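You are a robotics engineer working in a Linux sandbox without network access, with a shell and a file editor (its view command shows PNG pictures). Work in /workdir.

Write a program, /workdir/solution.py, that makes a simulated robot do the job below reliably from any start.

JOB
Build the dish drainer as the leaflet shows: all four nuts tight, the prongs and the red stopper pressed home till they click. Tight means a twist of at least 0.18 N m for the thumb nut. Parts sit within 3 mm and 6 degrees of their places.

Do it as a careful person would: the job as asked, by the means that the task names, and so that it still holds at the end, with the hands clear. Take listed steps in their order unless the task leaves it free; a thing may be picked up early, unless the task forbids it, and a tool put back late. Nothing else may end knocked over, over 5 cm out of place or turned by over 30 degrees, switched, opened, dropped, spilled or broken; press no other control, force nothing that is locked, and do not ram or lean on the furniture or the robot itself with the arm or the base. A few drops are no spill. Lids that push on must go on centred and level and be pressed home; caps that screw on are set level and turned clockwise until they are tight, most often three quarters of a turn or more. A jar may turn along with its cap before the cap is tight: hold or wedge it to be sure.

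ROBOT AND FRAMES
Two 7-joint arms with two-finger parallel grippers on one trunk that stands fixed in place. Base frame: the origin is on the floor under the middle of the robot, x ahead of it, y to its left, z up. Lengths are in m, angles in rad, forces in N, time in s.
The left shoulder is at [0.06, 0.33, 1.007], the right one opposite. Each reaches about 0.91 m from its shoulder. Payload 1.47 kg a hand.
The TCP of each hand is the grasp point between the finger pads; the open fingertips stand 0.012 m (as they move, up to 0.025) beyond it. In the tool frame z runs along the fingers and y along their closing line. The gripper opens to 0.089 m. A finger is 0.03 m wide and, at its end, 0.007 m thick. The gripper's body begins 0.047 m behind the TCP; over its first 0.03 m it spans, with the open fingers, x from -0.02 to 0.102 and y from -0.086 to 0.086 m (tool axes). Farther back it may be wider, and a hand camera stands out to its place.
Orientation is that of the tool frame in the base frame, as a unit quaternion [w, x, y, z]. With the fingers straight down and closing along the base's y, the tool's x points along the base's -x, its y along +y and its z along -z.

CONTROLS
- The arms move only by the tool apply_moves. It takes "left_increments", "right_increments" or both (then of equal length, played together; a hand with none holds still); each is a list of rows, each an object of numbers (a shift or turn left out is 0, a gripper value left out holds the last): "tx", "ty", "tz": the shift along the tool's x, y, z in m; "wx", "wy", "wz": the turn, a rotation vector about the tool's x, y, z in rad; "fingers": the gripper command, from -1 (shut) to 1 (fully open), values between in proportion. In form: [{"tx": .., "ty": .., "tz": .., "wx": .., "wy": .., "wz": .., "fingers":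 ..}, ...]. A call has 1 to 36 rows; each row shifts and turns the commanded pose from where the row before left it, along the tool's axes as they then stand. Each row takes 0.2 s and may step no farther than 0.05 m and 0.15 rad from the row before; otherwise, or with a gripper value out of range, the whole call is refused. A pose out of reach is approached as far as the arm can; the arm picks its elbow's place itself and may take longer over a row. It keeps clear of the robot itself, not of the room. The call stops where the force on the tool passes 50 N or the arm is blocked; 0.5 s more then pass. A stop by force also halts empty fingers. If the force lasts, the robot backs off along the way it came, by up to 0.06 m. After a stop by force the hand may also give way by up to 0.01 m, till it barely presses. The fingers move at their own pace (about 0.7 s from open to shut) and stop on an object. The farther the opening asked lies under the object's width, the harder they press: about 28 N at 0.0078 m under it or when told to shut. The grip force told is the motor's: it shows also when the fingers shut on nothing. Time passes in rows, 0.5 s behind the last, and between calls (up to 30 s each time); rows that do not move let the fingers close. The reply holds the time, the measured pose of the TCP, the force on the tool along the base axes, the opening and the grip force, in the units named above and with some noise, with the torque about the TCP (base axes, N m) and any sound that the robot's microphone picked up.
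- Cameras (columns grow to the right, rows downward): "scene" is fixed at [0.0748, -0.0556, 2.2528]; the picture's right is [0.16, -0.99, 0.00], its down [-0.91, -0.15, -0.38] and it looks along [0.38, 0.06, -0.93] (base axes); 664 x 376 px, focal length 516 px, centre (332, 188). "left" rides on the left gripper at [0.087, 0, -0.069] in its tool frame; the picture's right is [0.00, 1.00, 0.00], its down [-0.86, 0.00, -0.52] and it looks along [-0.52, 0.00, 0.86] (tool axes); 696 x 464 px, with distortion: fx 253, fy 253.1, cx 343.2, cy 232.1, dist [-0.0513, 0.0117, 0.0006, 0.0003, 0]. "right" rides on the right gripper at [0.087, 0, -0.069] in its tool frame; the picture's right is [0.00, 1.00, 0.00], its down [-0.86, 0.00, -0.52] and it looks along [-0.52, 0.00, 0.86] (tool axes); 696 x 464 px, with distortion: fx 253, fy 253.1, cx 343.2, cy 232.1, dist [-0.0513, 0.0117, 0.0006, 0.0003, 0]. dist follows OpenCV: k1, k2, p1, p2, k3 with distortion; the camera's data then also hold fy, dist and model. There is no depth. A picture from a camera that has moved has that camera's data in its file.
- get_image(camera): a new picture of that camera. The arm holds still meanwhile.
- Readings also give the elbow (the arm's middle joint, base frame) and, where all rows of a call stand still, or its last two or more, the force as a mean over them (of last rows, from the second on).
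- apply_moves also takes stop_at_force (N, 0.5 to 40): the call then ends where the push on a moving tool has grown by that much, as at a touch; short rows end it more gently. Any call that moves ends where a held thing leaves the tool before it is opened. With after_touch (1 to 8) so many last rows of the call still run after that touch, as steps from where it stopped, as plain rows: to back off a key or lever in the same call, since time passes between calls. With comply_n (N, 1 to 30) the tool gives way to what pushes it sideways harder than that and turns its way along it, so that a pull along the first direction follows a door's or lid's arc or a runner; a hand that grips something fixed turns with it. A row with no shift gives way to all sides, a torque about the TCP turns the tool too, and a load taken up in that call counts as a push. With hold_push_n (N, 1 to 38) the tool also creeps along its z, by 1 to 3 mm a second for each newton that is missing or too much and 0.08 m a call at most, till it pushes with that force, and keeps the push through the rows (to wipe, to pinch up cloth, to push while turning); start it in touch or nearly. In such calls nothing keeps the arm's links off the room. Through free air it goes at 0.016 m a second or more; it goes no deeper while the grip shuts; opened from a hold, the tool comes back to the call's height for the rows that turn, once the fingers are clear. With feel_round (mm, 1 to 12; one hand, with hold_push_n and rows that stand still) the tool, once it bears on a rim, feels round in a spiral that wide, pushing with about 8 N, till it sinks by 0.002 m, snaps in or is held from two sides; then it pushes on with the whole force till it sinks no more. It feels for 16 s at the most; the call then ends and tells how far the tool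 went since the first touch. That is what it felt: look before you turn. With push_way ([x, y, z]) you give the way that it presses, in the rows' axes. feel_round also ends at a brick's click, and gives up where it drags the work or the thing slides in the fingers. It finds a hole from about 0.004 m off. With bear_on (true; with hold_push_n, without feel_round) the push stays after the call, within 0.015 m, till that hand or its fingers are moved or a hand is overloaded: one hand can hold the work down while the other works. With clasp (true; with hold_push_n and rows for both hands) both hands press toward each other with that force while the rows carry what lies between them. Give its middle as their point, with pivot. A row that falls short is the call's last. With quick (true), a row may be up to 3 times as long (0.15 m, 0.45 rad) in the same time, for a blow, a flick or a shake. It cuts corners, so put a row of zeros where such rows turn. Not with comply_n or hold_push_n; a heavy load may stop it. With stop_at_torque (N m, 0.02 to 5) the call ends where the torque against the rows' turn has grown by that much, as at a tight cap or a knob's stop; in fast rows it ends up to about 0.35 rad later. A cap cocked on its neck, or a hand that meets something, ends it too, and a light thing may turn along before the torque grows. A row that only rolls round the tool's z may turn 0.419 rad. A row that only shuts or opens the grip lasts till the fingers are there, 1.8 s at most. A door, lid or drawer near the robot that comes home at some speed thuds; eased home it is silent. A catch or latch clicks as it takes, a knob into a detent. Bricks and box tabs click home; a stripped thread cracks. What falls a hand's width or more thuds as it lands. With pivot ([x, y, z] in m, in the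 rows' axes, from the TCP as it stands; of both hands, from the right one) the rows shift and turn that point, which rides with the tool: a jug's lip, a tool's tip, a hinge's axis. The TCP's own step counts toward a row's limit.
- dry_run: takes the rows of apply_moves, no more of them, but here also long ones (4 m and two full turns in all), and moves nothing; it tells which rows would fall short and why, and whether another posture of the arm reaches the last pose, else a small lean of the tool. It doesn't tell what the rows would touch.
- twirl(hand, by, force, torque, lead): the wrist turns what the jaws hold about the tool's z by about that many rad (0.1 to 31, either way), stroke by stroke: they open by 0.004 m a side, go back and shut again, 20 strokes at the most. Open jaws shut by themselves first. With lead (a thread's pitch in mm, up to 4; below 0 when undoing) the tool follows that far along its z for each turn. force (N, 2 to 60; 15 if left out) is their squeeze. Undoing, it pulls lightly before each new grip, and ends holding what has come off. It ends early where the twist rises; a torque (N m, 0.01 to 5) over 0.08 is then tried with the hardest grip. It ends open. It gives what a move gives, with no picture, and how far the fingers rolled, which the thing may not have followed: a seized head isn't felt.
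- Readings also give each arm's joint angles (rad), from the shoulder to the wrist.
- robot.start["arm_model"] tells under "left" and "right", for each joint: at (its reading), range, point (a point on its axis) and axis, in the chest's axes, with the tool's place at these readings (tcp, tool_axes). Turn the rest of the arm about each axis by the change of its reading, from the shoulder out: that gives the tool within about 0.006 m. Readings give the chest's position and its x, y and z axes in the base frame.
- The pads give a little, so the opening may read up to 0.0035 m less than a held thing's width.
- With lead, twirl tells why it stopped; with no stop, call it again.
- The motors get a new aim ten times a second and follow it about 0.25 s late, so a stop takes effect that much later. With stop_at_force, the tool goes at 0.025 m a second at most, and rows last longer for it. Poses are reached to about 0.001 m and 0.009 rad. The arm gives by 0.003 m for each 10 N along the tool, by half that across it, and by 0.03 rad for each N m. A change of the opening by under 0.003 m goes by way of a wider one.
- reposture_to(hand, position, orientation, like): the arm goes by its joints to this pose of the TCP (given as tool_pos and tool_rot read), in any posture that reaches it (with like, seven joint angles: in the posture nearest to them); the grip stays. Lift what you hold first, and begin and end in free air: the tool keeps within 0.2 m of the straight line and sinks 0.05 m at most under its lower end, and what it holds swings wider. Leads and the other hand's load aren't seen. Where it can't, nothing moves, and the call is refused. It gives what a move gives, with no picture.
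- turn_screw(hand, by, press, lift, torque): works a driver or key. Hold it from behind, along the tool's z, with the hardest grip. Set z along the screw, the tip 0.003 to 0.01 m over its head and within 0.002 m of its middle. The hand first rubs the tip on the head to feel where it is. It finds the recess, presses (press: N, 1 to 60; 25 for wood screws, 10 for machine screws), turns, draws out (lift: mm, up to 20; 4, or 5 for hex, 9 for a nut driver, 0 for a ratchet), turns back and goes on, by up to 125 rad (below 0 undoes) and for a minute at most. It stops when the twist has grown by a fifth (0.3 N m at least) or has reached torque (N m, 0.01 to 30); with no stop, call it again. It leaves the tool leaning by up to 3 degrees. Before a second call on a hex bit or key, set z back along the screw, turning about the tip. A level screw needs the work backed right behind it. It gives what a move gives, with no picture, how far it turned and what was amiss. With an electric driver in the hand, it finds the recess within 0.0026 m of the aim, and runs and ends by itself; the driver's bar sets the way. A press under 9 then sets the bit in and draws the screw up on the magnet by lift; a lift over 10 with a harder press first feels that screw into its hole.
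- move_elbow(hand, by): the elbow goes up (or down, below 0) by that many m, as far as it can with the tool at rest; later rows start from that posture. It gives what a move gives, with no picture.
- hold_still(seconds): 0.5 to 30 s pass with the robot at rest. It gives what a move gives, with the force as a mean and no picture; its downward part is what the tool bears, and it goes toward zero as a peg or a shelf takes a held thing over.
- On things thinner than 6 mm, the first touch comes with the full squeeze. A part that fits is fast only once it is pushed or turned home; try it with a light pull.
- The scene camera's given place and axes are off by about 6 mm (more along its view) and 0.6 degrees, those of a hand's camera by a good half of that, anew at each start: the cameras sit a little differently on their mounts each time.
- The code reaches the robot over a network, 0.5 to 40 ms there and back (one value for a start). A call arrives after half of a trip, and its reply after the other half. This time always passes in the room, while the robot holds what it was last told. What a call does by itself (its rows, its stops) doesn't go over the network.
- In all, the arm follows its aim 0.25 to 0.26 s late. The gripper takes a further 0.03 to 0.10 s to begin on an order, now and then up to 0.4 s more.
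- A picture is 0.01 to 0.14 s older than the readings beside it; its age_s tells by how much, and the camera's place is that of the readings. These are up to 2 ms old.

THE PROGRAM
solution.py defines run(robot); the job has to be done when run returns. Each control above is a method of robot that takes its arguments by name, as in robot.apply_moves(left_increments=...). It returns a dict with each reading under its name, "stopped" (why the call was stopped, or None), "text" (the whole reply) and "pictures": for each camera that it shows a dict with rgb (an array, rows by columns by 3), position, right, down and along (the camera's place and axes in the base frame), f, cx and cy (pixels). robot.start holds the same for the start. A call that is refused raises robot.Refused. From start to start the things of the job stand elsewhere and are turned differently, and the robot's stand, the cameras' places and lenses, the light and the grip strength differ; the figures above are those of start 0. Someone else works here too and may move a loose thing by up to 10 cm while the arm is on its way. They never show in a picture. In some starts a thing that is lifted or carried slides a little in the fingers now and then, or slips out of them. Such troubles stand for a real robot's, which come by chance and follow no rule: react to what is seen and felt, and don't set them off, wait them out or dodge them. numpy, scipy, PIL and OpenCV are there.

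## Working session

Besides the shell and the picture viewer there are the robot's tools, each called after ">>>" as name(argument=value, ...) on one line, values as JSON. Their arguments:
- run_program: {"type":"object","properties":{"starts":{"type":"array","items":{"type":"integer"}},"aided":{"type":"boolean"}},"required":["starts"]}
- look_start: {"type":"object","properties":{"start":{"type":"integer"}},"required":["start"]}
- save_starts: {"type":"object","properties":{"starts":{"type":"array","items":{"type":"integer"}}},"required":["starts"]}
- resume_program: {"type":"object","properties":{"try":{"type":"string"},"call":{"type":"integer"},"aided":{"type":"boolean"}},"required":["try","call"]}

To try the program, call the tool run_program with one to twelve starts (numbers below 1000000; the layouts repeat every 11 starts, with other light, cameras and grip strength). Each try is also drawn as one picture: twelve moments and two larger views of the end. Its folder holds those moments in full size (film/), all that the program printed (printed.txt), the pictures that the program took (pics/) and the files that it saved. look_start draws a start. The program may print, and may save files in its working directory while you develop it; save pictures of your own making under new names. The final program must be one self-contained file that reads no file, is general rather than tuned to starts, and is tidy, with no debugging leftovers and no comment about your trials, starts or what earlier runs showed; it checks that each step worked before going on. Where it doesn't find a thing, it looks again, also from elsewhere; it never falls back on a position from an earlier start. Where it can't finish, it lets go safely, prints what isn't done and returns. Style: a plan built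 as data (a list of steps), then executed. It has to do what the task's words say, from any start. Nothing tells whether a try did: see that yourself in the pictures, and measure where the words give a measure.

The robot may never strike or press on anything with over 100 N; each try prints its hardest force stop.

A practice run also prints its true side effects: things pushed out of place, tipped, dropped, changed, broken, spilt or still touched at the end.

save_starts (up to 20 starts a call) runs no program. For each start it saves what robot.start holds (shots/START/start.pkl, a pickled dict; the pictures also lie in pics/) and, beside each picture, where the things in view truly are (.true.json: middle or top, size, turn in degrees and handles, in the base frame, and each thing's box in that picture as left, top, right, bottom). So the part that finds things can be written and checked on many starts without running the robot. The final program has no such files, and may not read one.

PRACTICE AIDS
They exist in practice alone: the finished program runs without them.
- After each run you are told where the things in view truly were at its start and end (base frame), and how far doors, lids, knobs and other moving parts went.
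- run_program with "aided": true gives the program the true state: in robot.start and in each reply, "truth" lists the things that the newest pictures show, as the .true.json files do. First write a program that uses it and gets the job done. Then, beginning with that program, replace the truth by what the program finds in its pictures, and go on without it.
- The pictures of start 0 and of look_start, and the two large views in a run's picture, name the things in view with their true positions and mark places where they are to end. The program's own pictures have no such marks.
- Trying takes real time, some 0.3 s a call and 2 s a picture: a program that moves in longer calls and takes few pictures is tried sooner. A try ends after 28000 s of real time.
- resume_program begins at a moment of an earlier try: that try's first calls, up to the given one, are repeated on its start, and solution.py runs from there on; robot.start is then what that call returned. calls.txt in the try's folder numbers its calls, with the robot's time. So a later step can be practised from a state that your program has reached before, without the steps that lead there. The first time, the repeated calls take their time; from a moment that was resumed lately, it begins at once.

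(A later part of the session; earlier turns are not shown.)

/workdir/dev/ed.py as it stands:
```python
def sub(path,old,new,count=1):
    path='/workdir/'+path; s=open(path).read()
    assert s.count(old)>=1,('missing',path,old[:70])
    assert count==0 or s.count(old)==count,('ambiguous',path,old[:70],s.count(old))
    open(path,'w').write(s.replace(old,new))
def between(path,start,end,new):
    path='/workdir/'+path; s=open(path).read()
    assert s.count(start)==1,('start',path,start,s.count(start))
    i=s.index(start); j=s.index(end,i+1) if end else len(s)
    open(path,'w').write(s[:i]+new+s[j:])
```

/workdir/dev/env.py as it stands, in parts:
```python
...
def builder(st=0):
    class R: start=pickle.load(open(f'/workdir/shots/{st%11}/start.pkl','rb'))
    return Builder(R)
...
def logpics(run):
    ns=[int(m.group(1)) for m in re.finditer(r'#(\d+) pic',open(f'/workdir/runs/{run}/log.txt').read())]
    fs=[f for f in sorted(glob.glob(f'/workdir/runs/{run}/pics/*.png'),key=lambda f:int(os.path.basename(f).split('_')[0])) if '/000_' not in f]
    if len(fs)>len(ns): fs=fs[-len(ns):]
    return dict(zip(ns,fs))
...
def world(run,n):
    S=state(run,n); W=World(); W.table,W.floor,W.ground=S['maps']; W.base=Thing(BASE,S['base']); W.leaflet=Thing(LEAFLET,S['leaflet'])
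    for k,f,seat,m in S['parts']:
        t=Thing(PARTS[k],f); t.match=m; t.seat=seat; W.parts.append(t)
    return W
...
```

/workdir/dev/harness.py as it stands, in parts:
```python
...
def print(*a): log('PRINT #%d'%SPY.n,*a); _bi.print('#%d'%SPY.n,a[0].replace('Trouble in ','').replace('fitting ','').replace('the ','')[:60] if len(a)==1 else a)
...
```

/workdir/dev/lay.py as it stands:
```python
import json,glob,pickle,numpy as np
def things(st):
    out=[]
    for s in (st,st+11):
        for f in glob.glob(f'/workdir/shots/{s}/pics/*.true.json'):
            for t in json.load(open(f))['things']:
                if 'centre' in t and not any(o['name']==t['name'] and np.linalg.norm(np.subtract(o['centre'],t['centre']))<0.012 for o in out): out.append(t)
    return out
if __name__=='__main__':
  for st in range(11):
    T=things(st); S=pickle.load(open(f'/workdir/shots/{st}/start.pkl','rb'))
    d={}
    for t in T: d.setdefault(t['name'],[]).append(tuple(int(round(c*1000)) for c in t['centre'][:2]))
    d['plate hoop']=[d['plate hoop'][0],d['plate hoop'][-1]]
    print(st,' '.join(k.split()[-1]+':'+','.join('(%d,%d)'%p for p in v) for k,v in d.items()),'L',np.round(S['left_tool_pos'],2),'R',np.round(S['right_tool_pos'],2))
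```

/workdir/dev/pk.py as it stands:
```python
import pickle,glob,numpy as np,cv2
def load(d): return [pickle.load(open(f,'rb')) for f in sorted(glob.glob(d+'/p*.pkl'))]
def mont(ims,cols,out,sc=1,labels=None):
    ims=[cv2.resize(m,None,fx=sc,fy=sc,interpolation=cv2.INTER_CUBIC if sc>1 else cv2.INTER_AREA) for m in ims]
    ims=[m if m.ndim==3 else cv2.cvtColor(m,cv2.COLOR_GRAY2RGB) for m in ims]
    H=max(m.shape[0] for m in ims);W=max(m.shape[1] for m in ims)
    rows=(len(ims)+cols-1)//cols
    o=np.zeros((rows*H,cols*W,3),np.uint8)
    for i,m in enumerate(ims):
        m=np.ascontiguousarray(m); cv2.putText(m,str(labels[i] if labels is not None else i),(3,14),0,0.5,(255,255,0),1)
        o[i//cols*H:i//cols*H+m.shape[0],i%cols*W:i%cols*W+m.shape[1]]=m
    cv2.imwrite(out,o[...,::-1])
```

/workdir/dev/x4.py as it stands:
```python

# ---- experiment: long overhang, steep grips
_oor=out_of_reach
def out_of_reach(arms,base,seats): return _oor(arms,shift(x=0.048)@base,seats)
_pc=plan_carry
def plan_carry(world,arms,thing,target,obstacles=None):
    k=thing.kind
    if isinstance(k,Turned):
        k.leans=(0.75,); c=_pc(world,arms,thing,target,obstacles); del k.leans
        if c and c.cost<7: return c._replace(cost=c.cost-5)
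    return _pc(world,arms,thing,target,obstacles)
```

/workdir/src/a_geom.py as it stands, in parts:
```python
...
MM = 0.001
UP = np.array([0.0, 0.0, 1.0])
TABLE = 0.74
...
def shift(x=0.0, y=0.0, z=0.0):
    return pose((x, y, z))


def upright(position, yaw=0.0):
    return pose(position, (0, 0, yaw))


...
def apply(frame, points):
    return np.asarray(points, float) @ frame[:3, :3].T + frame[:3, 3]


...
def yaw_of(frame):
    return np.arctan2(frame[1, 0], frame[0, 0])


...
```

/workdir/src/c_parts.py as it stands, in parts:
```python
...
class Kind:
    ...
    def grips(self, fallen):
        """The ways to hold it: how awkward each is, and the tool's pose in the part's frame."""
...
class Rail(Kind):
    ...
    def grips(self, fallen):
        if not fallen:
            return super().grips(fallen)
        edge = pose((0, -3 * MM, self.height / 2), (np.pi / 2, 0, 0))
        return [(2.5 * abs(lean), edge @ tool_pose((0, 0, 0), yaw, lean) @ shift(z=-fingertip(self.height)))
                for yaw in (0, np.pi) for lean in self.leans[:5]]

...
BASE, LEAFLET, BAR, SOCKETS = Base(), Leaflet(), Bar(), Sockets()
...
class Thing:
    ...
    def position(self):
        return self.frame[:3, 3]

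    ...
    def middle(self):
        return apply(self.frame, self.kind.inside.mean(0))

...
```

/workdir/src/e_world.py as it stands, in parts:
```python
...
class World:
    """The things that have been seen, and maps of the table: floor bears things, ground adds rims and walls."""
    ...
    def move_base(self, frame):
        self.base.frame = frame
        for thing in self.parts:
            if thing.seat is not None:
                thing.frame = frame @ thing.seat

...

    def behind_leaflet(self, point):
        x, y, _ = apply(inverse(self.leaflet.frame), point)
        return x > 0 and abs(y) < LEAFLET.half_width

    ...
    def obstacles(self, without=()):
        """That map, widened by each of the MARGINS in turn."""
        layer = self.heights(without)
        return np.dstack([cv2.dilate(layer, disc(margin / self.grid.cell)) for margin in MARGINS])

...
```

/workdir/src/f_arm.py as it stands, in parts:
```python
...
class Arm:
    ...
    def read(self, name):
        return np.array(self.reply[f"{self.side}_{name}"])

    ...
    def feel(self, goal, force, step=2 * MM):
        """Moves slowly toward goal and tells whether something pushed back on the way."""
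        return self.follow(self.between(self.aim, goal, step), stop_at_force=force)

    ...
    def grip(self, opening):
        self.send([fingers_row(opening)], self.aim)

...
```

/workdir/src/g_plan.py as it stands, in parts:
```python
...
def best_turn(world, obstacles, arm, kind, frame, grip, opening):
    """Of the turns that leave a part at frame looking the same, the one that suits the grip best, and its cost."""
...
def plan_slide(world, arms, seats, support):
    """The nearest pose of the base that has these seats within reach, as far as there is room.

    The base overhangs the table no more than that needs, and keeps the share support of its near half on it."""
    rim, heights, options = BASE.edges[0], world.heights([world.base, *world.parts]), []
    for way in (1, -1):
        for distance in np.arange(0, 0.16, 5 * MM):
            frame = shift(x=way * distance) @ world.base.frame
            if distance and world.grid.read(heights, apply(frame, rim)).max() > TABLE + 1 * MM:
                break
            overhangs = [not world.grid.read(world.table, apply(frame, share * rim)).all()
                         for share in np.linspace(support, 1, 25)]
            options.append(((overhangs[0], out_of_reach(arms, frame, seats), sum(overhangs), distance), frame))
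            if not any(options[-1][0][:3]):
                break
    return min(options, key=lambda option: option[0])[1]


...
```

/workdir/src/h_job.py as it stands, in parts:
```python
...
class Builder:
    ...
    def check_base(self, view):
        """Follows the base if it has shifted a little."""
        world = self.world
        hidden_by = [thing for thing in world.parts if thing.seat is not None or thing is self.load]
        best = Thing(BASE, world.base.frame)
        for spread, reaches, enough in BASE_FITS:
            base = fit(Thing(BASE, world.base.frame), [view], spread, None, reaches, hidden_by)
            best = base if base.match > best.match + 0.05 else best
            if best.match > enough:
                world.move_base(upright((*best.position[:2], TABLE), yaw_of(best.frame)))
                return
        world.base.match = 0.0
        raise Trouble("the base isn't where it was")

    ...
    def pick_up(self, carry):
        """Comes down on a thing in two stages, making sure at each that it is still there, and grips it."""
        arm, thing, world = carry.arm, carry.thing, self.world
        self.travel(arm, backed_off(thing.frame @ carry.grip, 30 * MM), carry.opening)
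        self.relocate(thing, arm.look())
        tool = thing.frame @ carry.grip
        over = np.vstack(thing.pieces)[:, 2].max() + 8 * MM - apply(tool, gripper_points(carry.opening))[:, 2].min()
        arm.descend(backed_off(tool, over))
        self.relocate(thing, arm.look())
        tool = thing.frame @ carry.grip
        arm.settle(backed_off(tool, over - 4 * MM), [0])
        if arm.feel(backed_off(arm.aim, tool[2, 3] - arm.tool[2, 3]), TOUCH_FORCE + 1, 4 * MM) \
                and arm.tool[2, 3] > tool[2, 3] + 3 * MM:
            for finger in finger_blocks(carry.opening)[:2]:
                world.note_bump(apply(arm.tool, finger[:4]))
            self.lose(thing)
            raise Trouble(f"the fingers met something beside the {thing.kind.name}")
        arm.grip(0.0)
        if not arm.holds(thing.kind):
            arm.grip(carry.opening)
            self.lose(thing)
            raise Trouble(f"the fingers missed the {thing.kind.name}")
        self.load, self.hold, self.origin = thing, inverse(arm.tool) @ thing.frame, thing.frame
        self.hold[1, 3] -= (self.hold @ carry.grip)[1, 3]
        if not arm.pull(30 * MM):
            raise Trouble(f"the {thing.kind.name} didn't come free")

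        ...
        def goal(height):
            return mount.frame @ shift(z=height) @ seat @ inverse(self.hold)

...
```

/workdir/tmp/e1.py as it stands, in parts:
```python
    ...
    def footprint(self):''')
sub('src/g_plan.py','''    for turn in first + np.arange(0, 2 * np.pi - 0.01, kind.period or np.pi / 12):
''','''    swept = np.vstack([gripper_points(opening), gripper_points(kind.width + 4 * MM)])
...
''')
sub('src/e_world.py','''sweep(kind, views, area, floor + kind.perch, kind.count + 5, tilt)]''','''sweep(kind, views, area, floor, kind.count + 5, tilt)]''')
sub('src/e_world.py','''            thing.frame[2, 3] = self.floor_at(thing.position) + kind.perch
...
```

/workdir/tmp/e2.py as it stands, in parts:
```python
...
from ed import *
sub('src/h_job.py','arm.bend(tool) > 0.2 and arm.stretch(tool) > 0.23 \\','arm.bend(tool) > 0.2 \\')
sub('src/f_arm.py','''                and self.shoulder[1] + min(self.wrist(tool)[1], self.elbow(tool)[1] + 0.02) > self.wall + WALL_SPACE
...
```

```bash
cd /workdir/dev; cat > t34.py <<'E'
from env import *
B=builder(0); W=World(); W.floor[:]=TABLE; W.ground[:]=TABLE; ob=W.obstacles()
for a in B.arms: a.wall=-.63
ys=np.arange(.6,-.561,-.04)
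for kind in (STOPPER,GREEN_CUP):
  print(kind.name,' '.join('%3d'%round(y*100) for y in ys),sep='\n     ')
  kind.offsets=kind.rises=(0.0,)
  for x in (0.21,0.23,0.26,0.3,0.36,0.45,0.6,0.75,0.85):
    row=[]
    for y in ys:
        s='  X'
        for lean in (0,.15,-.15,.3,-.3,.45,-.45,.6,.75,-.6,-.75):
            kind.leans=(lean,)
            if any(best_turn(W,ob,a,kind,upright((x,y,TABLE)),g,kind.width+.02)[0]<np.inf for e,g in kind.grips(False) for a in B.arms): s='%3d'%round(lean*100); break
        row.append(s)
    print('%.2f'%x,*row)
E
timeout 500 python t34.py; python lay.py | grep -o "(\(-\?[0-9]*\),-[45][0-9][0-9])" | tr '\n' ' '
```

```text
stopper
      60  56  52  48  44  40  36  32  28  24  20  16  12   8   4   0  -4  -8 -12 -16 -20 -24 -28 -32 -36 -40 -44 -48 -52 -56
0.21   0   0  15 -15 -30 -45 -45 -45 -45 -30  30  15   0  15  15  30  15  30 -30  45 -45  45 -45 -45 -45 -45 -30  30  45  60
0.23   0   0   0  15  30 -30 -30 -30 -30 -30 -15  15   0   0  15  15  15  15  30  45  45  45  45 -30 -30 -30  30  30  45  60
0.26   0   0   0  15  15 -15  30  30  30 -15  15   0   0   0   0  15   0  15 -15  30  30  45  30 -30  30 -15  15  15  30  45
0.30   0   0   0   0   0  15  15  15  15   0   0   0   0   0   0   0   0   0  15  15 -15  30  15  15  15  15   0  15  30  45
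0.36   0   0   0   0   0   0   0   0   0   0   0   0   0   0   0   0   0   0   0   0   0   0   0   0   0   0   0  15  30  60
0.45   0   0   0   0   0   0   0   0   0   0   0   0   0   0   0   0   0   0   0   0   0   0   0   0   0   0   0  15  45  60
0.60   0   0   0   0   0   0   0   0   0   0   0   0   0   0   0   0   0   0   0   0   0   0   0   0   0   0  15  30  45  60
0.75  15  15  15  15   0   0   0   0   0   0  15  15  15  15  30  30  30  15  15  15  15   0   0   0   0   0  15  30  45  60
0.85  60  60  45  45  45  45  45  45  45  45  45  45  45  60  60  75  60  60  45  45  45  45  45  45  45  45  45  45  60  75
green cup
      60  56  52  48  44  40  36  32  28  24  20  16  12   8   4   0  -4  -8 -12 -16 -20 -24 -28 -32 -36 -40 -44 -48 -52 -56
0.21   0   0   0  15  30 -30 -45 -45  45 -30  30  15   0  15  15  30  30  30  45 -45  60  60 -45 -45 -45 -30  30  30  45  60
0.23   0   0   0  15 -15 -30 -30 -30 -30  30 -15  15   0   0  15  15  15  30 -30  45  60  45  45 -30 -30 -30 -15  15  45  60
0.26   0   0   0   0  15 -15 -15 -15 -15  15  15   0   0   0   0  15   0  15  30 -30  45  45  30  30 -15 -15  15  15  30  45
0.30   0   0   0   0   0   0   0  15   0   0   0   0   0   0   0   0   0   0  15  30  30  30  30  15   0   0   0  15  30  45
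0.36   0   0   0   0   0   0   0   0   0   0   0   0   0   0   0   0   0   0   0   0   0   0   0   0   0   0   0  15  30  60
0.45   0   0   0   0   0   0   0   0   0   0   0   0   0   0   0   0   0   0   0   0   0   0   0   0   0   0   0  30  45  60
0.60   0   0   0   0   0   0   0   0   0   0   0   0   0   0   0   0   0   0   0   0   0   0   0   0   0   0  15  30  45  60
0.75  30  15  15  15  15  15  15  15  15  15  15  15  15  30  30  30  30  30  15  15  15  15  15  15  15  15  15  30  45  60
0.85  60  60  60  45  45  45  45  45  45  45  45  60  60  60  75  75  75  60  60  60  45  45  45  45  45  45  45  60  75   X
(670,-406) (690,-469) (720,-506) (522,-481) (544,-461) (581,-450) (548,-562) (720,-407) (589,-459) (670,-456) (529,-443) (584,-438) (670,-407) (538,-488) 
```

>>> run_program(starts=[220], aided=true)

```text
start 220: the program ran to its end; ended at 198 s after 122 calls; force stops 0; side effects: none; picture: runs/026_start220/film.png
truly, at the start (base frame, m): drainer base middle [0.584, -0.036, 0.764], turned -177.0 degrees; beech rail middle [0.595, 0.25, 0.752], turned 0.0 degrees; beech rail middle [0.595, 0.305, 0.752], turned 0.0 degrees; plate hoop middle [0.67, -0.217, 0.791], turned -90.0 degrees; plate hoop middle [0.67, -0.254, 0.791], turned -90.0 degrees; plate hoop middle [0.67, -0.292, 0.791], turned -90.0 degrees; plate hoop middle [0.67, -0.33, 0.791], turned -90.0 degrees; plate hoop middle [0.67, -0.368, 0.791], turned -90.0 degrees; plate hoop middle [0.67, -0.406, 0.791], turned -90.0 degrees; cutlery cup middle [0.538, -0.287, 0.788], turned -19.0 degrees; cutlery cup middle [0.69, -0.469, 0.784], turned 4.0 degrees; thumb nut middle [0.575, 0.15, 0.748], turned -174.0 degrees; thumb nut middle [0.884, 0.334,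 0.748], turned 58.0 degrees; thumb nut middle [0.513, 0.131, 0.748], turned -117.0 degrees; thumb nut middle [0.453, 0.158, 0.748], turned 57.0 degrees; glass prong middle [0.507, 0.532, 0.783], turned 154.0 degrees
truly, at the end (base frame, m): drainer base middle [0.483, -0.036, 0.763], turned -177.0 degrees; beech rail middle [0.595, 0.25, 0.752], turned 0.0 degrees; beech rail middle [0.595, 0.305, 0.752], turned 0.0 degrees; plate hoop middle [0.67, -0.217, 0.791], turned -90.0 degrees; plate hoop middle [0.67, -0.254, 0.791], turned -90.0 degrees; plate hoop middle [0.67, -0.292, 0.791], turned -90.0 degrees; plate hoop middle [0.67, -0.33, 0.791], turned -90.0 degrees; plate hoop middle [0.67, -0.368, 0.791], turned -90.0 degrees; plate hoop middle [0.67, -0.406, 0.791], turned -90.0 degrees; cutlery cup middle [0.538, -0.287, 0.788], turned -19.0 degrees; cutlery cup middle [0.69, -0.469, 0.784], turned 4.0 degrees; thumb nut middle [0.575, 0.15, 0.748], turned -174.0 degrees; thumb nut middle [0.884, 0.334, 0.748], turned 58.0 degrees; thumb nut middle [0.513, 0.131, 0.748], turned -117.0 degrees; thumb nut middle [0.453, 0.158, 0.748], turned 57.0 degrees; glass prong middle [0.421, 0.335, 0.783], turned -124.0 degrees
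#122 ('CRASH', "                                                                                                                                                                                                                                                 ~~~~~^^^^^^\nTypeError: 'float' object is not subscriptable\n")
```

```bash
cd /workdir; tail -32 runs/026_start220/log.txt | cut -c1-220; sed -i 's/if .centre. in t and a and norm/if "centre" in t and a and np.ndim(a[-1]) and norm/' dev/harness.py; grep -c "np.ndim" dev/harness.py; ls runs/026_start220/pics | tail -4
```

```text
   #113 r apply 7 t 182.2 [ 425.1 -185.8  964.6] F [-1.0, -0.3, -1.0] Tz -0.01 w 21.7 0.0 j [ 0.4 -0.  -0.  -0.4]   
   #114 r apply 7 t 184.2 [412.2  16.3 891.7] F [-0.8, -0.4, 0.0] Tz -0.03 w 21.7 0.0 j [ 0.6  0.2 -0.  -0.8]   
   #115 pic right
  fit check_base base m0.85 [ 0.3 -0.   0.   0.   0.  -0.3] [584.5 -35.1 740. ]
   #116 r apply 10 t 188.6 [412.8  15.9 796.9] F [-0.4, -0.3, -0.2] Tz -0.01 w 21.7 0.1 j [ 0.6  0.2 -0.1 -0.8] {'stop_at_force': 8}  
   #117 r apply 6 t 190.3 [412.6  15.6 776.6] F [0.3, -0.4, -0.3] Tz 0.02 w 21.7 0.0 j [ 0.6  0.1 -0.1 -0.8] {'stop_at_force': 5}  
   #118 r apply 1 t 191.4 [412.9  15.5 776.7] F [1.0, -0.9, 0.3] Tz 0.01 w 3.9 25.7 j [ 0.6  0.1 -0.1 -0.8]   
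   #119 r apply 21 t 196.2 [311.8  14.1 774.4] F [3.1, 0.1, -0.8] Tz 0.34 w 3.9 26.5 j [ 0.7  0.2 -0.1 -0.6] {'stop_at_force': 15}  
   #120 r apply 1 t 197.1 [311.2  14.7 775.7] F [-0.4, 0.9, 0.6] Tz -0.03 w 22.0 0.1 j [ 0.7  0.2 -0.1 -0.6]   
   #121 r apply 4 t 198.4 [311.5  13.6 891.2] F [0.3, -0.4, 0.0] Tz -0.01 w 22.0 0.2 j [ 0.7  0.2  0.  -0.7]   
   #122 pic right
  fit check_base base m0.63 [-0.1  3.1  0.   0.   0.   7.6] [483.1 -34.  740. ]
  fit check_base base m0.86 [  0.3   2.2  -1.6  -0.2 -15.3   8.6] [483.5 -34.9 738.4]
Traceback (most recent call last):
  File "solution.py", line 1954, in run
    try: _run(SPY)
         ~~~~^^^^^
  File "solution.py", line 1915, in run
    step.action(builder, *step.arguments)
    ~~~~~~~~~~~^^^^^^^^^^^^^^^^^^^^^^^^^^
  File "solution.py", line 1981, in g
    if after and (cls is World or SPY.n>n0): after(self,r,*a)
                                             ~~~~~^^^^^^^^^^^
  File "solution.py", line 1986, in _state
    if SPY.truth: log('  truth',[(t['name'][-5:],(apply(inverse(W.base.frame),t['centre'])*1000).round().astype(int).tolist(),round(t['yaw']-np.degrees(yaw_of(W.base.frame))),t['tilt']) for t in SPY.truth if 'centre' in 
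                                                                                                                                                                                                                            
TypeError: 'float' object is not subscriptable

PRINT #122 CRASH                                                                                                                                                                                                            
TypeError: 'float' object is not subscriptable

real 240.35421323776245
1
139_right.json
139_right.png
147_right.json
147_right.png
```

View /workdir/runs/026_start220/film.png

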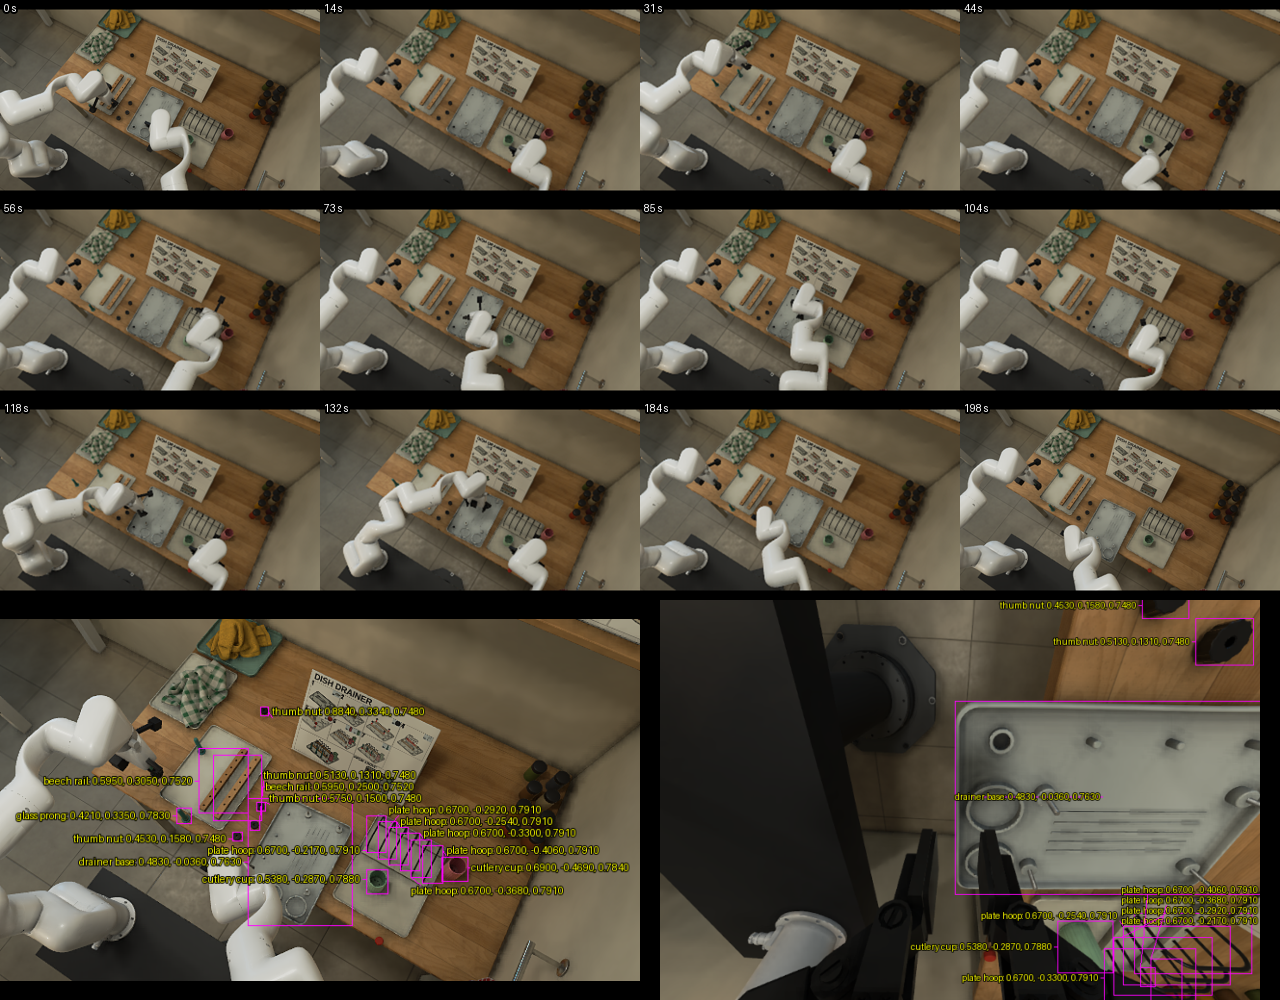

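```bash
cd /workdir; for r in 020_start132 019_start198 018_start176 018_start187; do echo $r; grep -h "FINAL" runs/$r/log.txt | cut -c1-900; grep -h "  truth" runs/$r/log.txt | cut -c1-120 | head -12; done; ls runs/020_start132/pics | tail -3; cat runs/026_start220/pics/147_right.json | head -c 600
```

```text
020_start132
  FINAL [('base', [0, 0, 24], 0), ('rail', [-36, -28, 28], 0), ('rail', [-35, 82, 28], 0), ('hoop', [-81, 27, 67], 0), ('hoop', [-111, 27, 67], 0), ('hoop', [-51, 27, 67], 0), ('hoop', [-21, 27, 67], 0), ('hoop', [9, 27, 67], 0), ('hoop', [39, 27, 67], 0), ('cup', [127, 71, 52], 0), ('cup', [128, -11, 52], 0), ('nut', [74, 82, 44], 0), ('nut', [73, -28, 44], 0), ('nut', [-146, -27, 44], 0), ('nut', [-146, 82, 44], 0), ('rong', [-120, -85, 52], 0)]
  truth []
  truth []
  truth [(' rail', [-36, 82, 28], 180, 0)]
  truth [(' rail', [-37, -27, 28], 180, 0)]
  truth [('b nut', [-147, 83, 50], 237, 0)]
  truth [('b nut', [-146, 83, 44], 220, 0)]
  truth [('b nut', [73, 83, 50], 337, 0)]
  truth [('b nut', [73, 83, 44], 321, 0)]
  truth [('b nut', [-147, -28, 50], 108, 0)]
  truth [('b nut', [-148, -28, 44], 93, 0)]
  truth [('b nut', [73, -28, 50], 235, 0)]
  truth [('b nut', [73, -28, 44], 220, 0)]
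019_start198
  FINAL [('base', [0, 0, 24], 0), ('rail', [-36, -28, 28], 0), ('rail', [-37, 81, 28], 0), ('hoop', [38, 27, 67], 1), ('hoop', [8, 27, 67], 1), ('hoop', [-22, 26, 67], 1), ('hoop', [-51, 26, 67], 0), ('hoop', [-111, 26, 67], 1), ('hoop', [-81, 27, 67], 1), ('cup', [127, 72, 52], 0), ('cup', [126, -10, 52], 0), ('nut', [74, 82, 44], 0), ('nut', [74, -28, 44], 0), ('nut', [-146, -29, 44], 0), ('nut', [-147, 82, 44], 0), ('rong', [-120, -86, 52], 0)]
  truth []
  truth []
  truth [(' rail', [-36, 82, 28], 180, 0)]
  truth [(' rail', [-35, -29, 28], 180, 0)]
  truth [('b nut', [-146, 82, 50], 237, 0)]
  truth [('b nut', [-146, 82, 44], 219, 0)]
  truth [('b nut', [74, 83, 50], 336, 0)]
  truth [('b nut', [75, 82, 44], 321, 0)]
  truth [('b nut', [-146, -29, 50], 109, 0)]
  truth [('b nut', [-146, -28, 44], 89, 0)]
  truth []
  truth [('b nut', [75, -28, 50], 231, 0)]
018_start176
  truth []
  truth []
  truth []
  truth []
  truth []
  truth [(' rail', [-35, 82, 28], 180, 0)]
018_start187
  truth []
  truth []
  truth []
  truth []
  truth []
  truth []
976_right.png
979_right.json
979_right.png
{"position": [0.3075, 0.101, 0.9607], "right": [0.9988, 0.0491, 0.0021], "down": [0.041, -0.8553, 0.5165], "along": [0.0272, -0.5157, -0.8564], "f": 253.0, "cx": 343.2, "cy": 232.1, "fy": 253.1, "dist": [-0.0513, 0.0117, 0.0006, 0.0003, 0], "model": "radial", "age_s": 0.037}
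```

```bash
cd /workdir/dev; python - <<'E'
from env import *
import itertools
# low views of the base's side
best=[]
for run in ('020_start132','020_start208','020_start203'):
    for n,f in logpics(run).items():
        p=json.load(open(f[:-4]+'.json')); best.append((p['position'][2],run,n,p['position'],p['along']))
for b in sorted(best)[:8]: print(b)
E
```

```text
(0.8346, '020_start208', 348, [0.7341, 0.3318, 0.8346], [-0.3758, 0.6473, -0.6631])
(0.8366, '020_start208', 437, [0.5501, 0.3225, 0.8366], [-0.5251, -0.5278, -0.6676])
(0.8457, '020_start203', 472, [0.6113, 0.6419, 0.8457], [-0.5504, -0.3273, -0.7681])
(0.8563, '020_start132', 193, [0.5366, 0.1799, 0.8563], [-0.5008, -0.1277, -0.8561])
(0.8564, '020_start203', 800, [0.8074, -0.2937, 0.8564], [-0.5179, -0.0035, -0.8555])
(0.8571, '020_start208', 175, [0.6883, 0.5734, 0.8571], [-0.366, -0.3652, -0.856])
(0.8572, '020_start132', 280, [0.6569, 0.124, 0.8572], [-0.496, 0.144, -0.8563])
(0.8581, '020_start132', 713, [0.4799, -0.3964, 0.8581], [-0.5033, 0.1351, -0.8535])
```

```bash
cd /workdir/dev; python - <<'E'
from ed import *
sub('src/e_world.py','''    def behind_leaflet(self, point):''','''    def bears(self, base, share=1.0):
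        """Whether a base at this pose is on the table, or at least this share of it around its middle."""
        return self.grid.read(self.table, apply(base, share * BASE.edges[0])).all()

    def behind_leaflet(self, point):''')
sub('src/g_plan.py','''            overhangs = [not world.grid.read(world.table, apply(frame, share * rim)).all()
                         for share in np.linspace(support, 1, 25)]
''','''            overhangs = [not world.bears(frame, share) for share in np.linspace(support, 1, 25)]
''')
sub('src/g_plan.py','rim, heights, options = BASE.edges[0], world.heights','heights, options = world.heights')
sub('src/g_plan.py','apply(frame, rim)).max()','apply(frame, BASE.edges[0])).max()')
sub('src/h_job.py','''        """Follows the base if it has shifted a little."""''','''        """Follows the base if it has shifted a little. It stands level unless it overhangs the table."""''')
sub('src/h_job.py','''                world.move_base(upright((*best.position[:2], TABLE), yaw_of(best.frame)))
''','''                level = upright((*best.position[:2], TABLE), yaw_of(best.frame))
                world.move_base(level if world.bears(level, 0.78) else best.frame)
''')
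sub('src/h_job.py','''        arm.grip(0.0)
        arm.feel(shift(*goal.position - world.base.position) @ arm.aim, 15, 5 * MM)
''','''        arm.grip(0.0)
        lift = 0.0 if world.bears(world.base.frame, 0.78) else 7 * MM
        for step in (lift * UP, goal.position - world.base.position, -0.3 * lift * UP):
            if step.any():
                arm.feel(shift(*step) @ arm.aim, 15, 5 * MM)
''')
E
cd ..; ./build.sh dev/harness.py dev/x4.py
```

```text
2033 solution.py
```

>>> run_program(starts=[220], aided=true)

```text
start 220: the program ran to its end; ended at 1194 s after 775 calls; force stops 0; side effects: none; picture: runs/027_start220/film.png
truly, at the start (base frame, m): drainer base middle [0.584, -0.036, 0.764], turned -177.0 degrees; beech rail middle [0.595, 0.25, 0.752], turned 0.0 degrees; beech rail middle [0.595, 0.305, 0.752], turned 0.0 degrees; plate hoop middle [0.67, -0.217, 0.791], turned -90.0 degrees; plate hoop middle [0.67, -0.254, 0.791], turned -90.0 degrees; plate hoop middle [0.67, -0.292, 0.791], turned -90.0 degrees; plate hoop middle [0.67, -0.33, 0.791], turned -90.0 degrees; plate hoop middle [0.67, -0.368, 0.791], turned -90.0 degrees; plate hoop middle [0.67, -0.406, 0.791], turned -90.0 degrees; cutlery cup middle [0.538, -0.287, 0.788], turned -19.0 degrees; cutlery cup middle [0.69, -0.469, 0.784], turned 4.0 degrees; thumb nut middle [0.575, 0.15, 0.748], turned -174.0 degrees; thumb nut middle [0.884, 0.334, 0.748], turned 58.0 degrees; thumb nut middle [0.513, 0.131, 0.748], turned -117.0 degrees; thumb nut middle [0.453, 0.158, 0.748], turned 57.0 degrees; glass prong middle [0.507, 0.532, 0.783], turned 154.0 degrees
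truly, at the end (base frame, m): drainer base middle [0.528, -0.04, 0.763], turned -179.0 degrees; beech rail middle [0.564, -0.012, 0.767], turned 0.0 degrees; beech rail middle [0.565, -0.121, 0.767], turned 1.0 degrees; plate hoop middle [0.67, -0.217, 0.791], turned -90.0 degrees; plate hoop middle [0.67, -0.254, 0.791], turned -90.0 degrees; plate hoop middle [0.67, -0.292, 0.791], turned -90.0 degrees; plate hoop middle [0.67, -0.33, 0.791], turned -90.0 degrees; plate hoop middle [0.67, -0.368, 0.791], turned -90.0 degrees; plate hoop middle [0.67, -0.406, 0.791], turned -90.0 degrees; cutlery cup middle [0.538, -0.287, 0.788], turned -19.0 degrees; cutlery cup middle [0.69, -0.469, 0.784], turned 4.0 degrees; thumb nut middle [0.674, -0.121, 0.784], turned 142.0 degrees; thumb nut middle [0.453, -0.013, 0.782], turned -107.0 degrees; thumb nut middle [0.454, -0.123, 0.782], turned 124.0 degrees; thumb nut middle [0.673, -0.011, 0.784], turned -98.0 degrees; glass prong middle [0.421, 0.335, 0.783], turned -124.0 degrees
#192 nut 1 of 4: nut isn't where it was
#349 nut 2 of 4: nut isn't where it was
#690 sliding base back from table's edge: base didn't follow hand
#704 sliding base back from table's edge: base didn't follow hand
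#718 sliding base back from table's edge: base didn't follow hand
#729 sliding base back from table's edge: base didn't follow hand
#740 sliding base back from table's edge: base didn't follow hand
#751 sliding base back from table's edge: base didn't follow hand
#762 sliding base back from table's edge: base didn't follow hand
#773 sliding base back from table's edge: base didn't follow hand
#775 Not done: sliding base back from table's edge, hoop 1 of 6,
```

```bash
cd /workdir; L=runs/027_start220/log.txt; a=$(grep -n "#676 " $L | head -1 | cut -d: -f1); b=$(grep -n "PRINT #718" $L | cut -d: -f1); sed -n "${a},${b}p" $L | sed -e 's/ j \[[^]]*\]//' | cut -c1-230; grep -n "pick_up" $L | cut -c1-140; grep -B4 -E "PRINT #(192|349)" $L | cut -c1-160
```

```text
   #676 l repos 0 t 1049.6 [418.7 172.6 956. ] F [0.3, 0.2, 0.1] Tz -0.01 w 36.5 0.0 {'position': [0.4186, 0.1729, 0.9565], 'orientation': [0.002, 0.914, 0.405, -0.001], 'like': [0.40986749914845055, -0.265, 0.0, 2.334, -0.096, 1.
   #677 l apply 7 t 1051.7 [ 437.8  391.4 1039.7] F [-0.4, -0.2, 0.2] Tz 0.0 w 36.5 0.0   
   #678 l repos 0 t 1053.0 [ 438.   391.6 1039.8] F [0.3, 0.6, -0.3] Tz 0.04 w 36.5 0.1 {'position': [0.4378, 0.3914, 1.0397], 'orientation': [0.0, 1.0, -0.002, -0.001], 'like': [-0.1608849137348927, -0.374, 0.0, 2.157, -0.176, 1.
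   #679 r apply 6 t 1054.8 [ 535.1 -243.4  971.5] F [0.2, -0.3, 0.5] Tz -0.01 w 21.9 0.2   
   #680 r apply 7 t 1056.7 [649.9 -66.8 889.9] F [-0.3, 1.1, 0.1] Tz -0.02 w 21.9 0.1   
   #681 pic right
  fit check_base base m0.88 [ 0.2  0.2  0.  -0.   0.   0.5] [479.1 -31.8 738.5]
   #682 r apply 10 t 1061.1 [649.1 -67.5 796.5] F [0.0, 0.3, 0.5] Tz -0.01 w 22.3 0.0 {'stop_at_force': 8}  
   #683 r apply 6 t 1062.8 [647.5 -68.4 775.4] F [-0.1, 0.4, 0.1] Tz 0.01 w 21.9 0.1 {'stop_at_force': 5}  
   #684 r apply 1 t 1064.2 [648.  -68.5 775.6] F [-0.1, 0.0, 0.5] Tz -0.16 w 4.2 25.9   
   #685 r apply 2 t 1065.1 [647.2 -69.  781.2] F [-0.7, 0.8, -6.0] Tz -0.2 w 4.2 26.1 {'stop_at_force': 15}  
   #686 r apply 13 t 1068.1 [693.7 -69.2 775.7] F [-2.1, -1.0, -5.3] Tz -0.02 w 4.2 26.3 {'stop_at_force': 15} STOP stopped in row 12 (right hand): the force on the tool changed by as much as was asked; the commanded pose now  
   #687 r apply 1 t 1068.8 [693.7 -69.2 775.5] F [-2.3, -1.7, -1.6] Tz -0.11 w 4.2 26.2 {'stop_at_force': 15}  
   #688 r apply 1 t 1070.2 [693.8 -69.  775.8] F [-0.7, 0.3, -0.2] Tz 0.05 w 22.1 0.1   
   #689 r apply 4 t 1071.7 [694.9 -70.7 889.7] F [-0.2, 0.6, 0.1] Tz 0.0 w 22.1 0.0   
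   #690 pic right
  fit check_base base m0.69 [-0.8 -0.5  0.  -0.   0.   6.1] [523.  -32.9 738.5]
  fit check_base base m0.93 [-0.2 -0.8  0.9 -1.7  4.7  8.6] [523.6 -33.2 739.4]
PRINT #690 Trouble in sliding the base back from the table's edge: the base didn't follow the hand
> recover
   #691 r apply 6 t 1074.6 [ 580.4 -214.9  959.4] F [-0.1, -0.2, 0.5] Tz 0.01 w 22.1 0.0   
   #692 r apply 7 t 1076.5 [ 444.5 -391.3 1040.5] F [-0.1, -0.1, 0.6] Tz 0.02 w 22.1 0.1   
   #693 l apply 6 t 1078.5 [552.1 243.9 972.2] F [-0.4, 0.4, -0.7] Tz -0.01 w 22.4 0.0   
   #694 l apply 7 t 1080.5 [688.7  64.2 891.3] F [-1.4, 0.0, 0.2] Tz 0.02 w 22.4 0.1   
   #695 pic left
  fit check_base base m0.91 [ 0.2 -0.4  0.  -0.  -0.  -2.4] [523.9 -33.6 739.4]
   #696 l apply 10 t 1084.9 [686.2  65.8 796.8] F [-0.1, 0.8, -0.1] Tz 0.0 w 22.4 0.1 {'stop_at_force': 8}  
   #697 l apply 6 t 1086.6 [687.1  66.2 777.4] F [0.5, -0.1, 0.0] Tz 0.02 w 22.4 0.0 {'stop_at_force': 5}  
   #698 l apply 1 t 1087.8 [686.2  65.9 777.1] F [-3.3, 0.2, 0.2] Tz -0.23 w 4.1 26.4   
   #699 l apply 2 t 1088.7 [686.1  65.8 781.3] F [-2.4, -0.8, -5.5] Tz -0.15 w 4.1 26.2 {'stop_at_force': 15}  
   #700 l apply 4 t 1090.3 [693.6  55.7 777. ] F [-1.8, -1.5, -2.0] Tz -0.11 w 4.1 26.1 {'stop_at_force': 15} STOP stopped in row 4 (left hand): the force on the tool changed by as much as was asked; the commanded pose now li 
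   #701 l apply 1 t 1091.1 [693.6  55.8 777. ] F [-3.8, 0.2, 2.7] Tz -0.17 w 4.1 26.3 {'stop_at_force': 15}  
   #702 l apply 1 t 1092.2 [694.   55.7 775. ] F [0.7, 0.5, -0.2] Tz 0.03 w 22.0 0.1   
   #703 l apply 4 t 1093.7 [693.9  54.3 890.4] F [0.6, -0.2, -0.8] Tz 0.01 w 22.0 0.0   
   #704 pic left
  fit check_base base m0.23 [-0.8  0.8  0.  -0.   0.   1.1] [529.9 -42.5 739.4]
  fit check_base base m0.96 [ -3.5   4.8  -0.7   0.8  -4.1 -37. ] [527.1 -38.5 738.7]
PRINT #704 Trouble in sliding the base back from the table's edge: the base didn't follow the hand
> recover
   #705 l apply 7 t 1096.4 [566.2 222.7 965.2] F [-0.4, -0.4, 0.1] Tz 0.0 w 22.0 0.1   
   #706 l apply 7 t 1098.5 [ 437.2  390.  1041.6] F [0.1, -0.3, -0.2] Tz -0.01 w 22.0 0.0   
   #707 r apply 7 t 1100.5 [ 571.1 -237.4  964.9] F [-0.9, -0.1, 0.8] Tz 0.01 w 22.1 0.1   
   #708 r apply 7 t 1102.5 [700.1 -83.6 891.6] F [-0.3, 0.4, 0.5] Tz 0.02 w 22.1 0.0   
   #709 pic right
  fit check_base base m0.64 [-0.5  0.9  0.   0.   0.  -2.2] [526.6 -37.6 738.7]
  fit check_base base m0.92 [ 0.6  0.7  1.2 -0.6  3.5  2.1] [527.7 -37.8 739.9]
   #710 r apply 10 t 1106.9 [699.6 -81.4 797. ] F [0.6, 0.6, 0.1] Tz -0.02 w 22.1 0.0 {'stop_at_force': 8}  
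   #711 r apply 6 t 1108.6 [700.4 -81.6 777.3] F [-0.4, 0.6, -0.4] Tz 0.0 w 22.1 0.1 {'stop_at_force': 5}  
   #712 r apply 1 t 1109.7 [696.  -81.3 777. ] F [-10.6, -3.0, 3.8] Tz -0.05 w 3.8 26.0   
   #713 r apply 2 t 1110.7 [695.9 -81.9 777.8] F [-5.1, 0.5, -5.9] Tz -0.09 w 3.8 26.1 {'stop_at_force': 15}  
   #714 r apply 4 t 1111.8 [696.2 -81.9 777. ] F [-0.7, -1.3, -0.4] Tz 0.03 w 3.8 26.5 {'stop_at_force': 15} STOP stopped in row 3 (right hand): the force on the tool changed by as much as was asked; the commanded pose now l 
   #715 r apply 1 t 1112.5 [696.3 -81.9 777. ] F [-4.8, -2.5, 4.0] Tz -0.1 w 3.8 26.6 {'stop_at_force': 15}  
   #716 r apply 1 t 1113.9 [696.2 -81.9 777. ] F [0.1, 0.4, 0.1] Tz -0.01 w 22.0 0.0   
   #717 r apply 4 t 1115.2 [698.4 -81.7 891.4] F [-0.2, 0.1, 0.7] Tz -0.02 w 22.0 0.0   
   #718 pic right
  fit check_base base m0.93 [ 0.1  1.8  0.  -0.   0.  -0.8] [527.5 -38.5 739.9]
PRINT #718 Trouble in sliding the base back from the table's edge: the base didn't follow the hand
147:> pick_up ('rail', 'left', array([594.7, 305.9, 744. ]), 'cost 1.1 lean 0.00')
184:> pick_up ('rail', 'left', array([594.9, 251.2, 744. ]), 'cost 1.1 lean 0.00')
243:> pick_up ('nut', 'right', array([574.9, 150.1, 740. ]), 'cost -0.1 lean 0.75')
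356:> pick_up ('nut', 'right', array([575., 150., 740.]), 'cost -0.1 lean 0.75')
468:> pick_up ('nut', 'right', array([512.4, 131.7, 740. ]), 'cost 0.9 lean 0.75')
545:> pick_up ('nut', 'right', array([512.4, 131.6, 740. ]), 'cost 0.9 lean 0.75')
656:> pick_up ('nut', 'left', array([453.3, 158.1, 740. ]), 'cost -0.8 lean 0.75')
771:> pick_up ('nut', 'left', array([883.4, 333.8, 740. ]), 'cost 0.9 lean 0.75')
   #190 r apply 7 t 300.1 [507.4 -99.  960.4] F [0.1, -0.2, -0.1] Tz -0.01 w 45.6 0.1 j [ 0.3  0.2 -0.1  0.5]   
   #191 r apply 7 t 302.0 [568.1 148.8 892.8] F [-0.4, 0.7, -0.6] Tz 0.03 w 45.6 0.2 j [ 0.7  0.1 -1.2  1.5]   
   #192 pic right
  fit sighted nut m0.47 [ 0.2  0.6  0.   0.   0.  -0.1] [575.1 150.7 740. ]
PRINT #192 Trouble in fitting nut 1 of 4: the nut isn't where it was
--
   #347 r apply 7 t 537.2 [510.8 121.9 892. ] F [-1.4, 0.2, 0.3] Tz 0.03 w 45.8 0.0 j [ 0.3  0.5  0.9 -1.6]   
   #348 r repos 0 t 538.3 [510.9 121.8 892.1] F [0.2, -0.8, -0.6] Tz 0.0 w 45.8 0.2 j [ 0.5  0.2  1.  -1.7] {'position': [0.5108, 0.1219, 0.892], 'orientation':
   #349 pic right
  fit sighted nut m0.48 [ 0.6  0.1  0.   0.   0.  -0.4] [512.9 131.8 740. ]
PRINT #349 Trouble in fitting nut 2 of 4: the nut isn't where it was
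```

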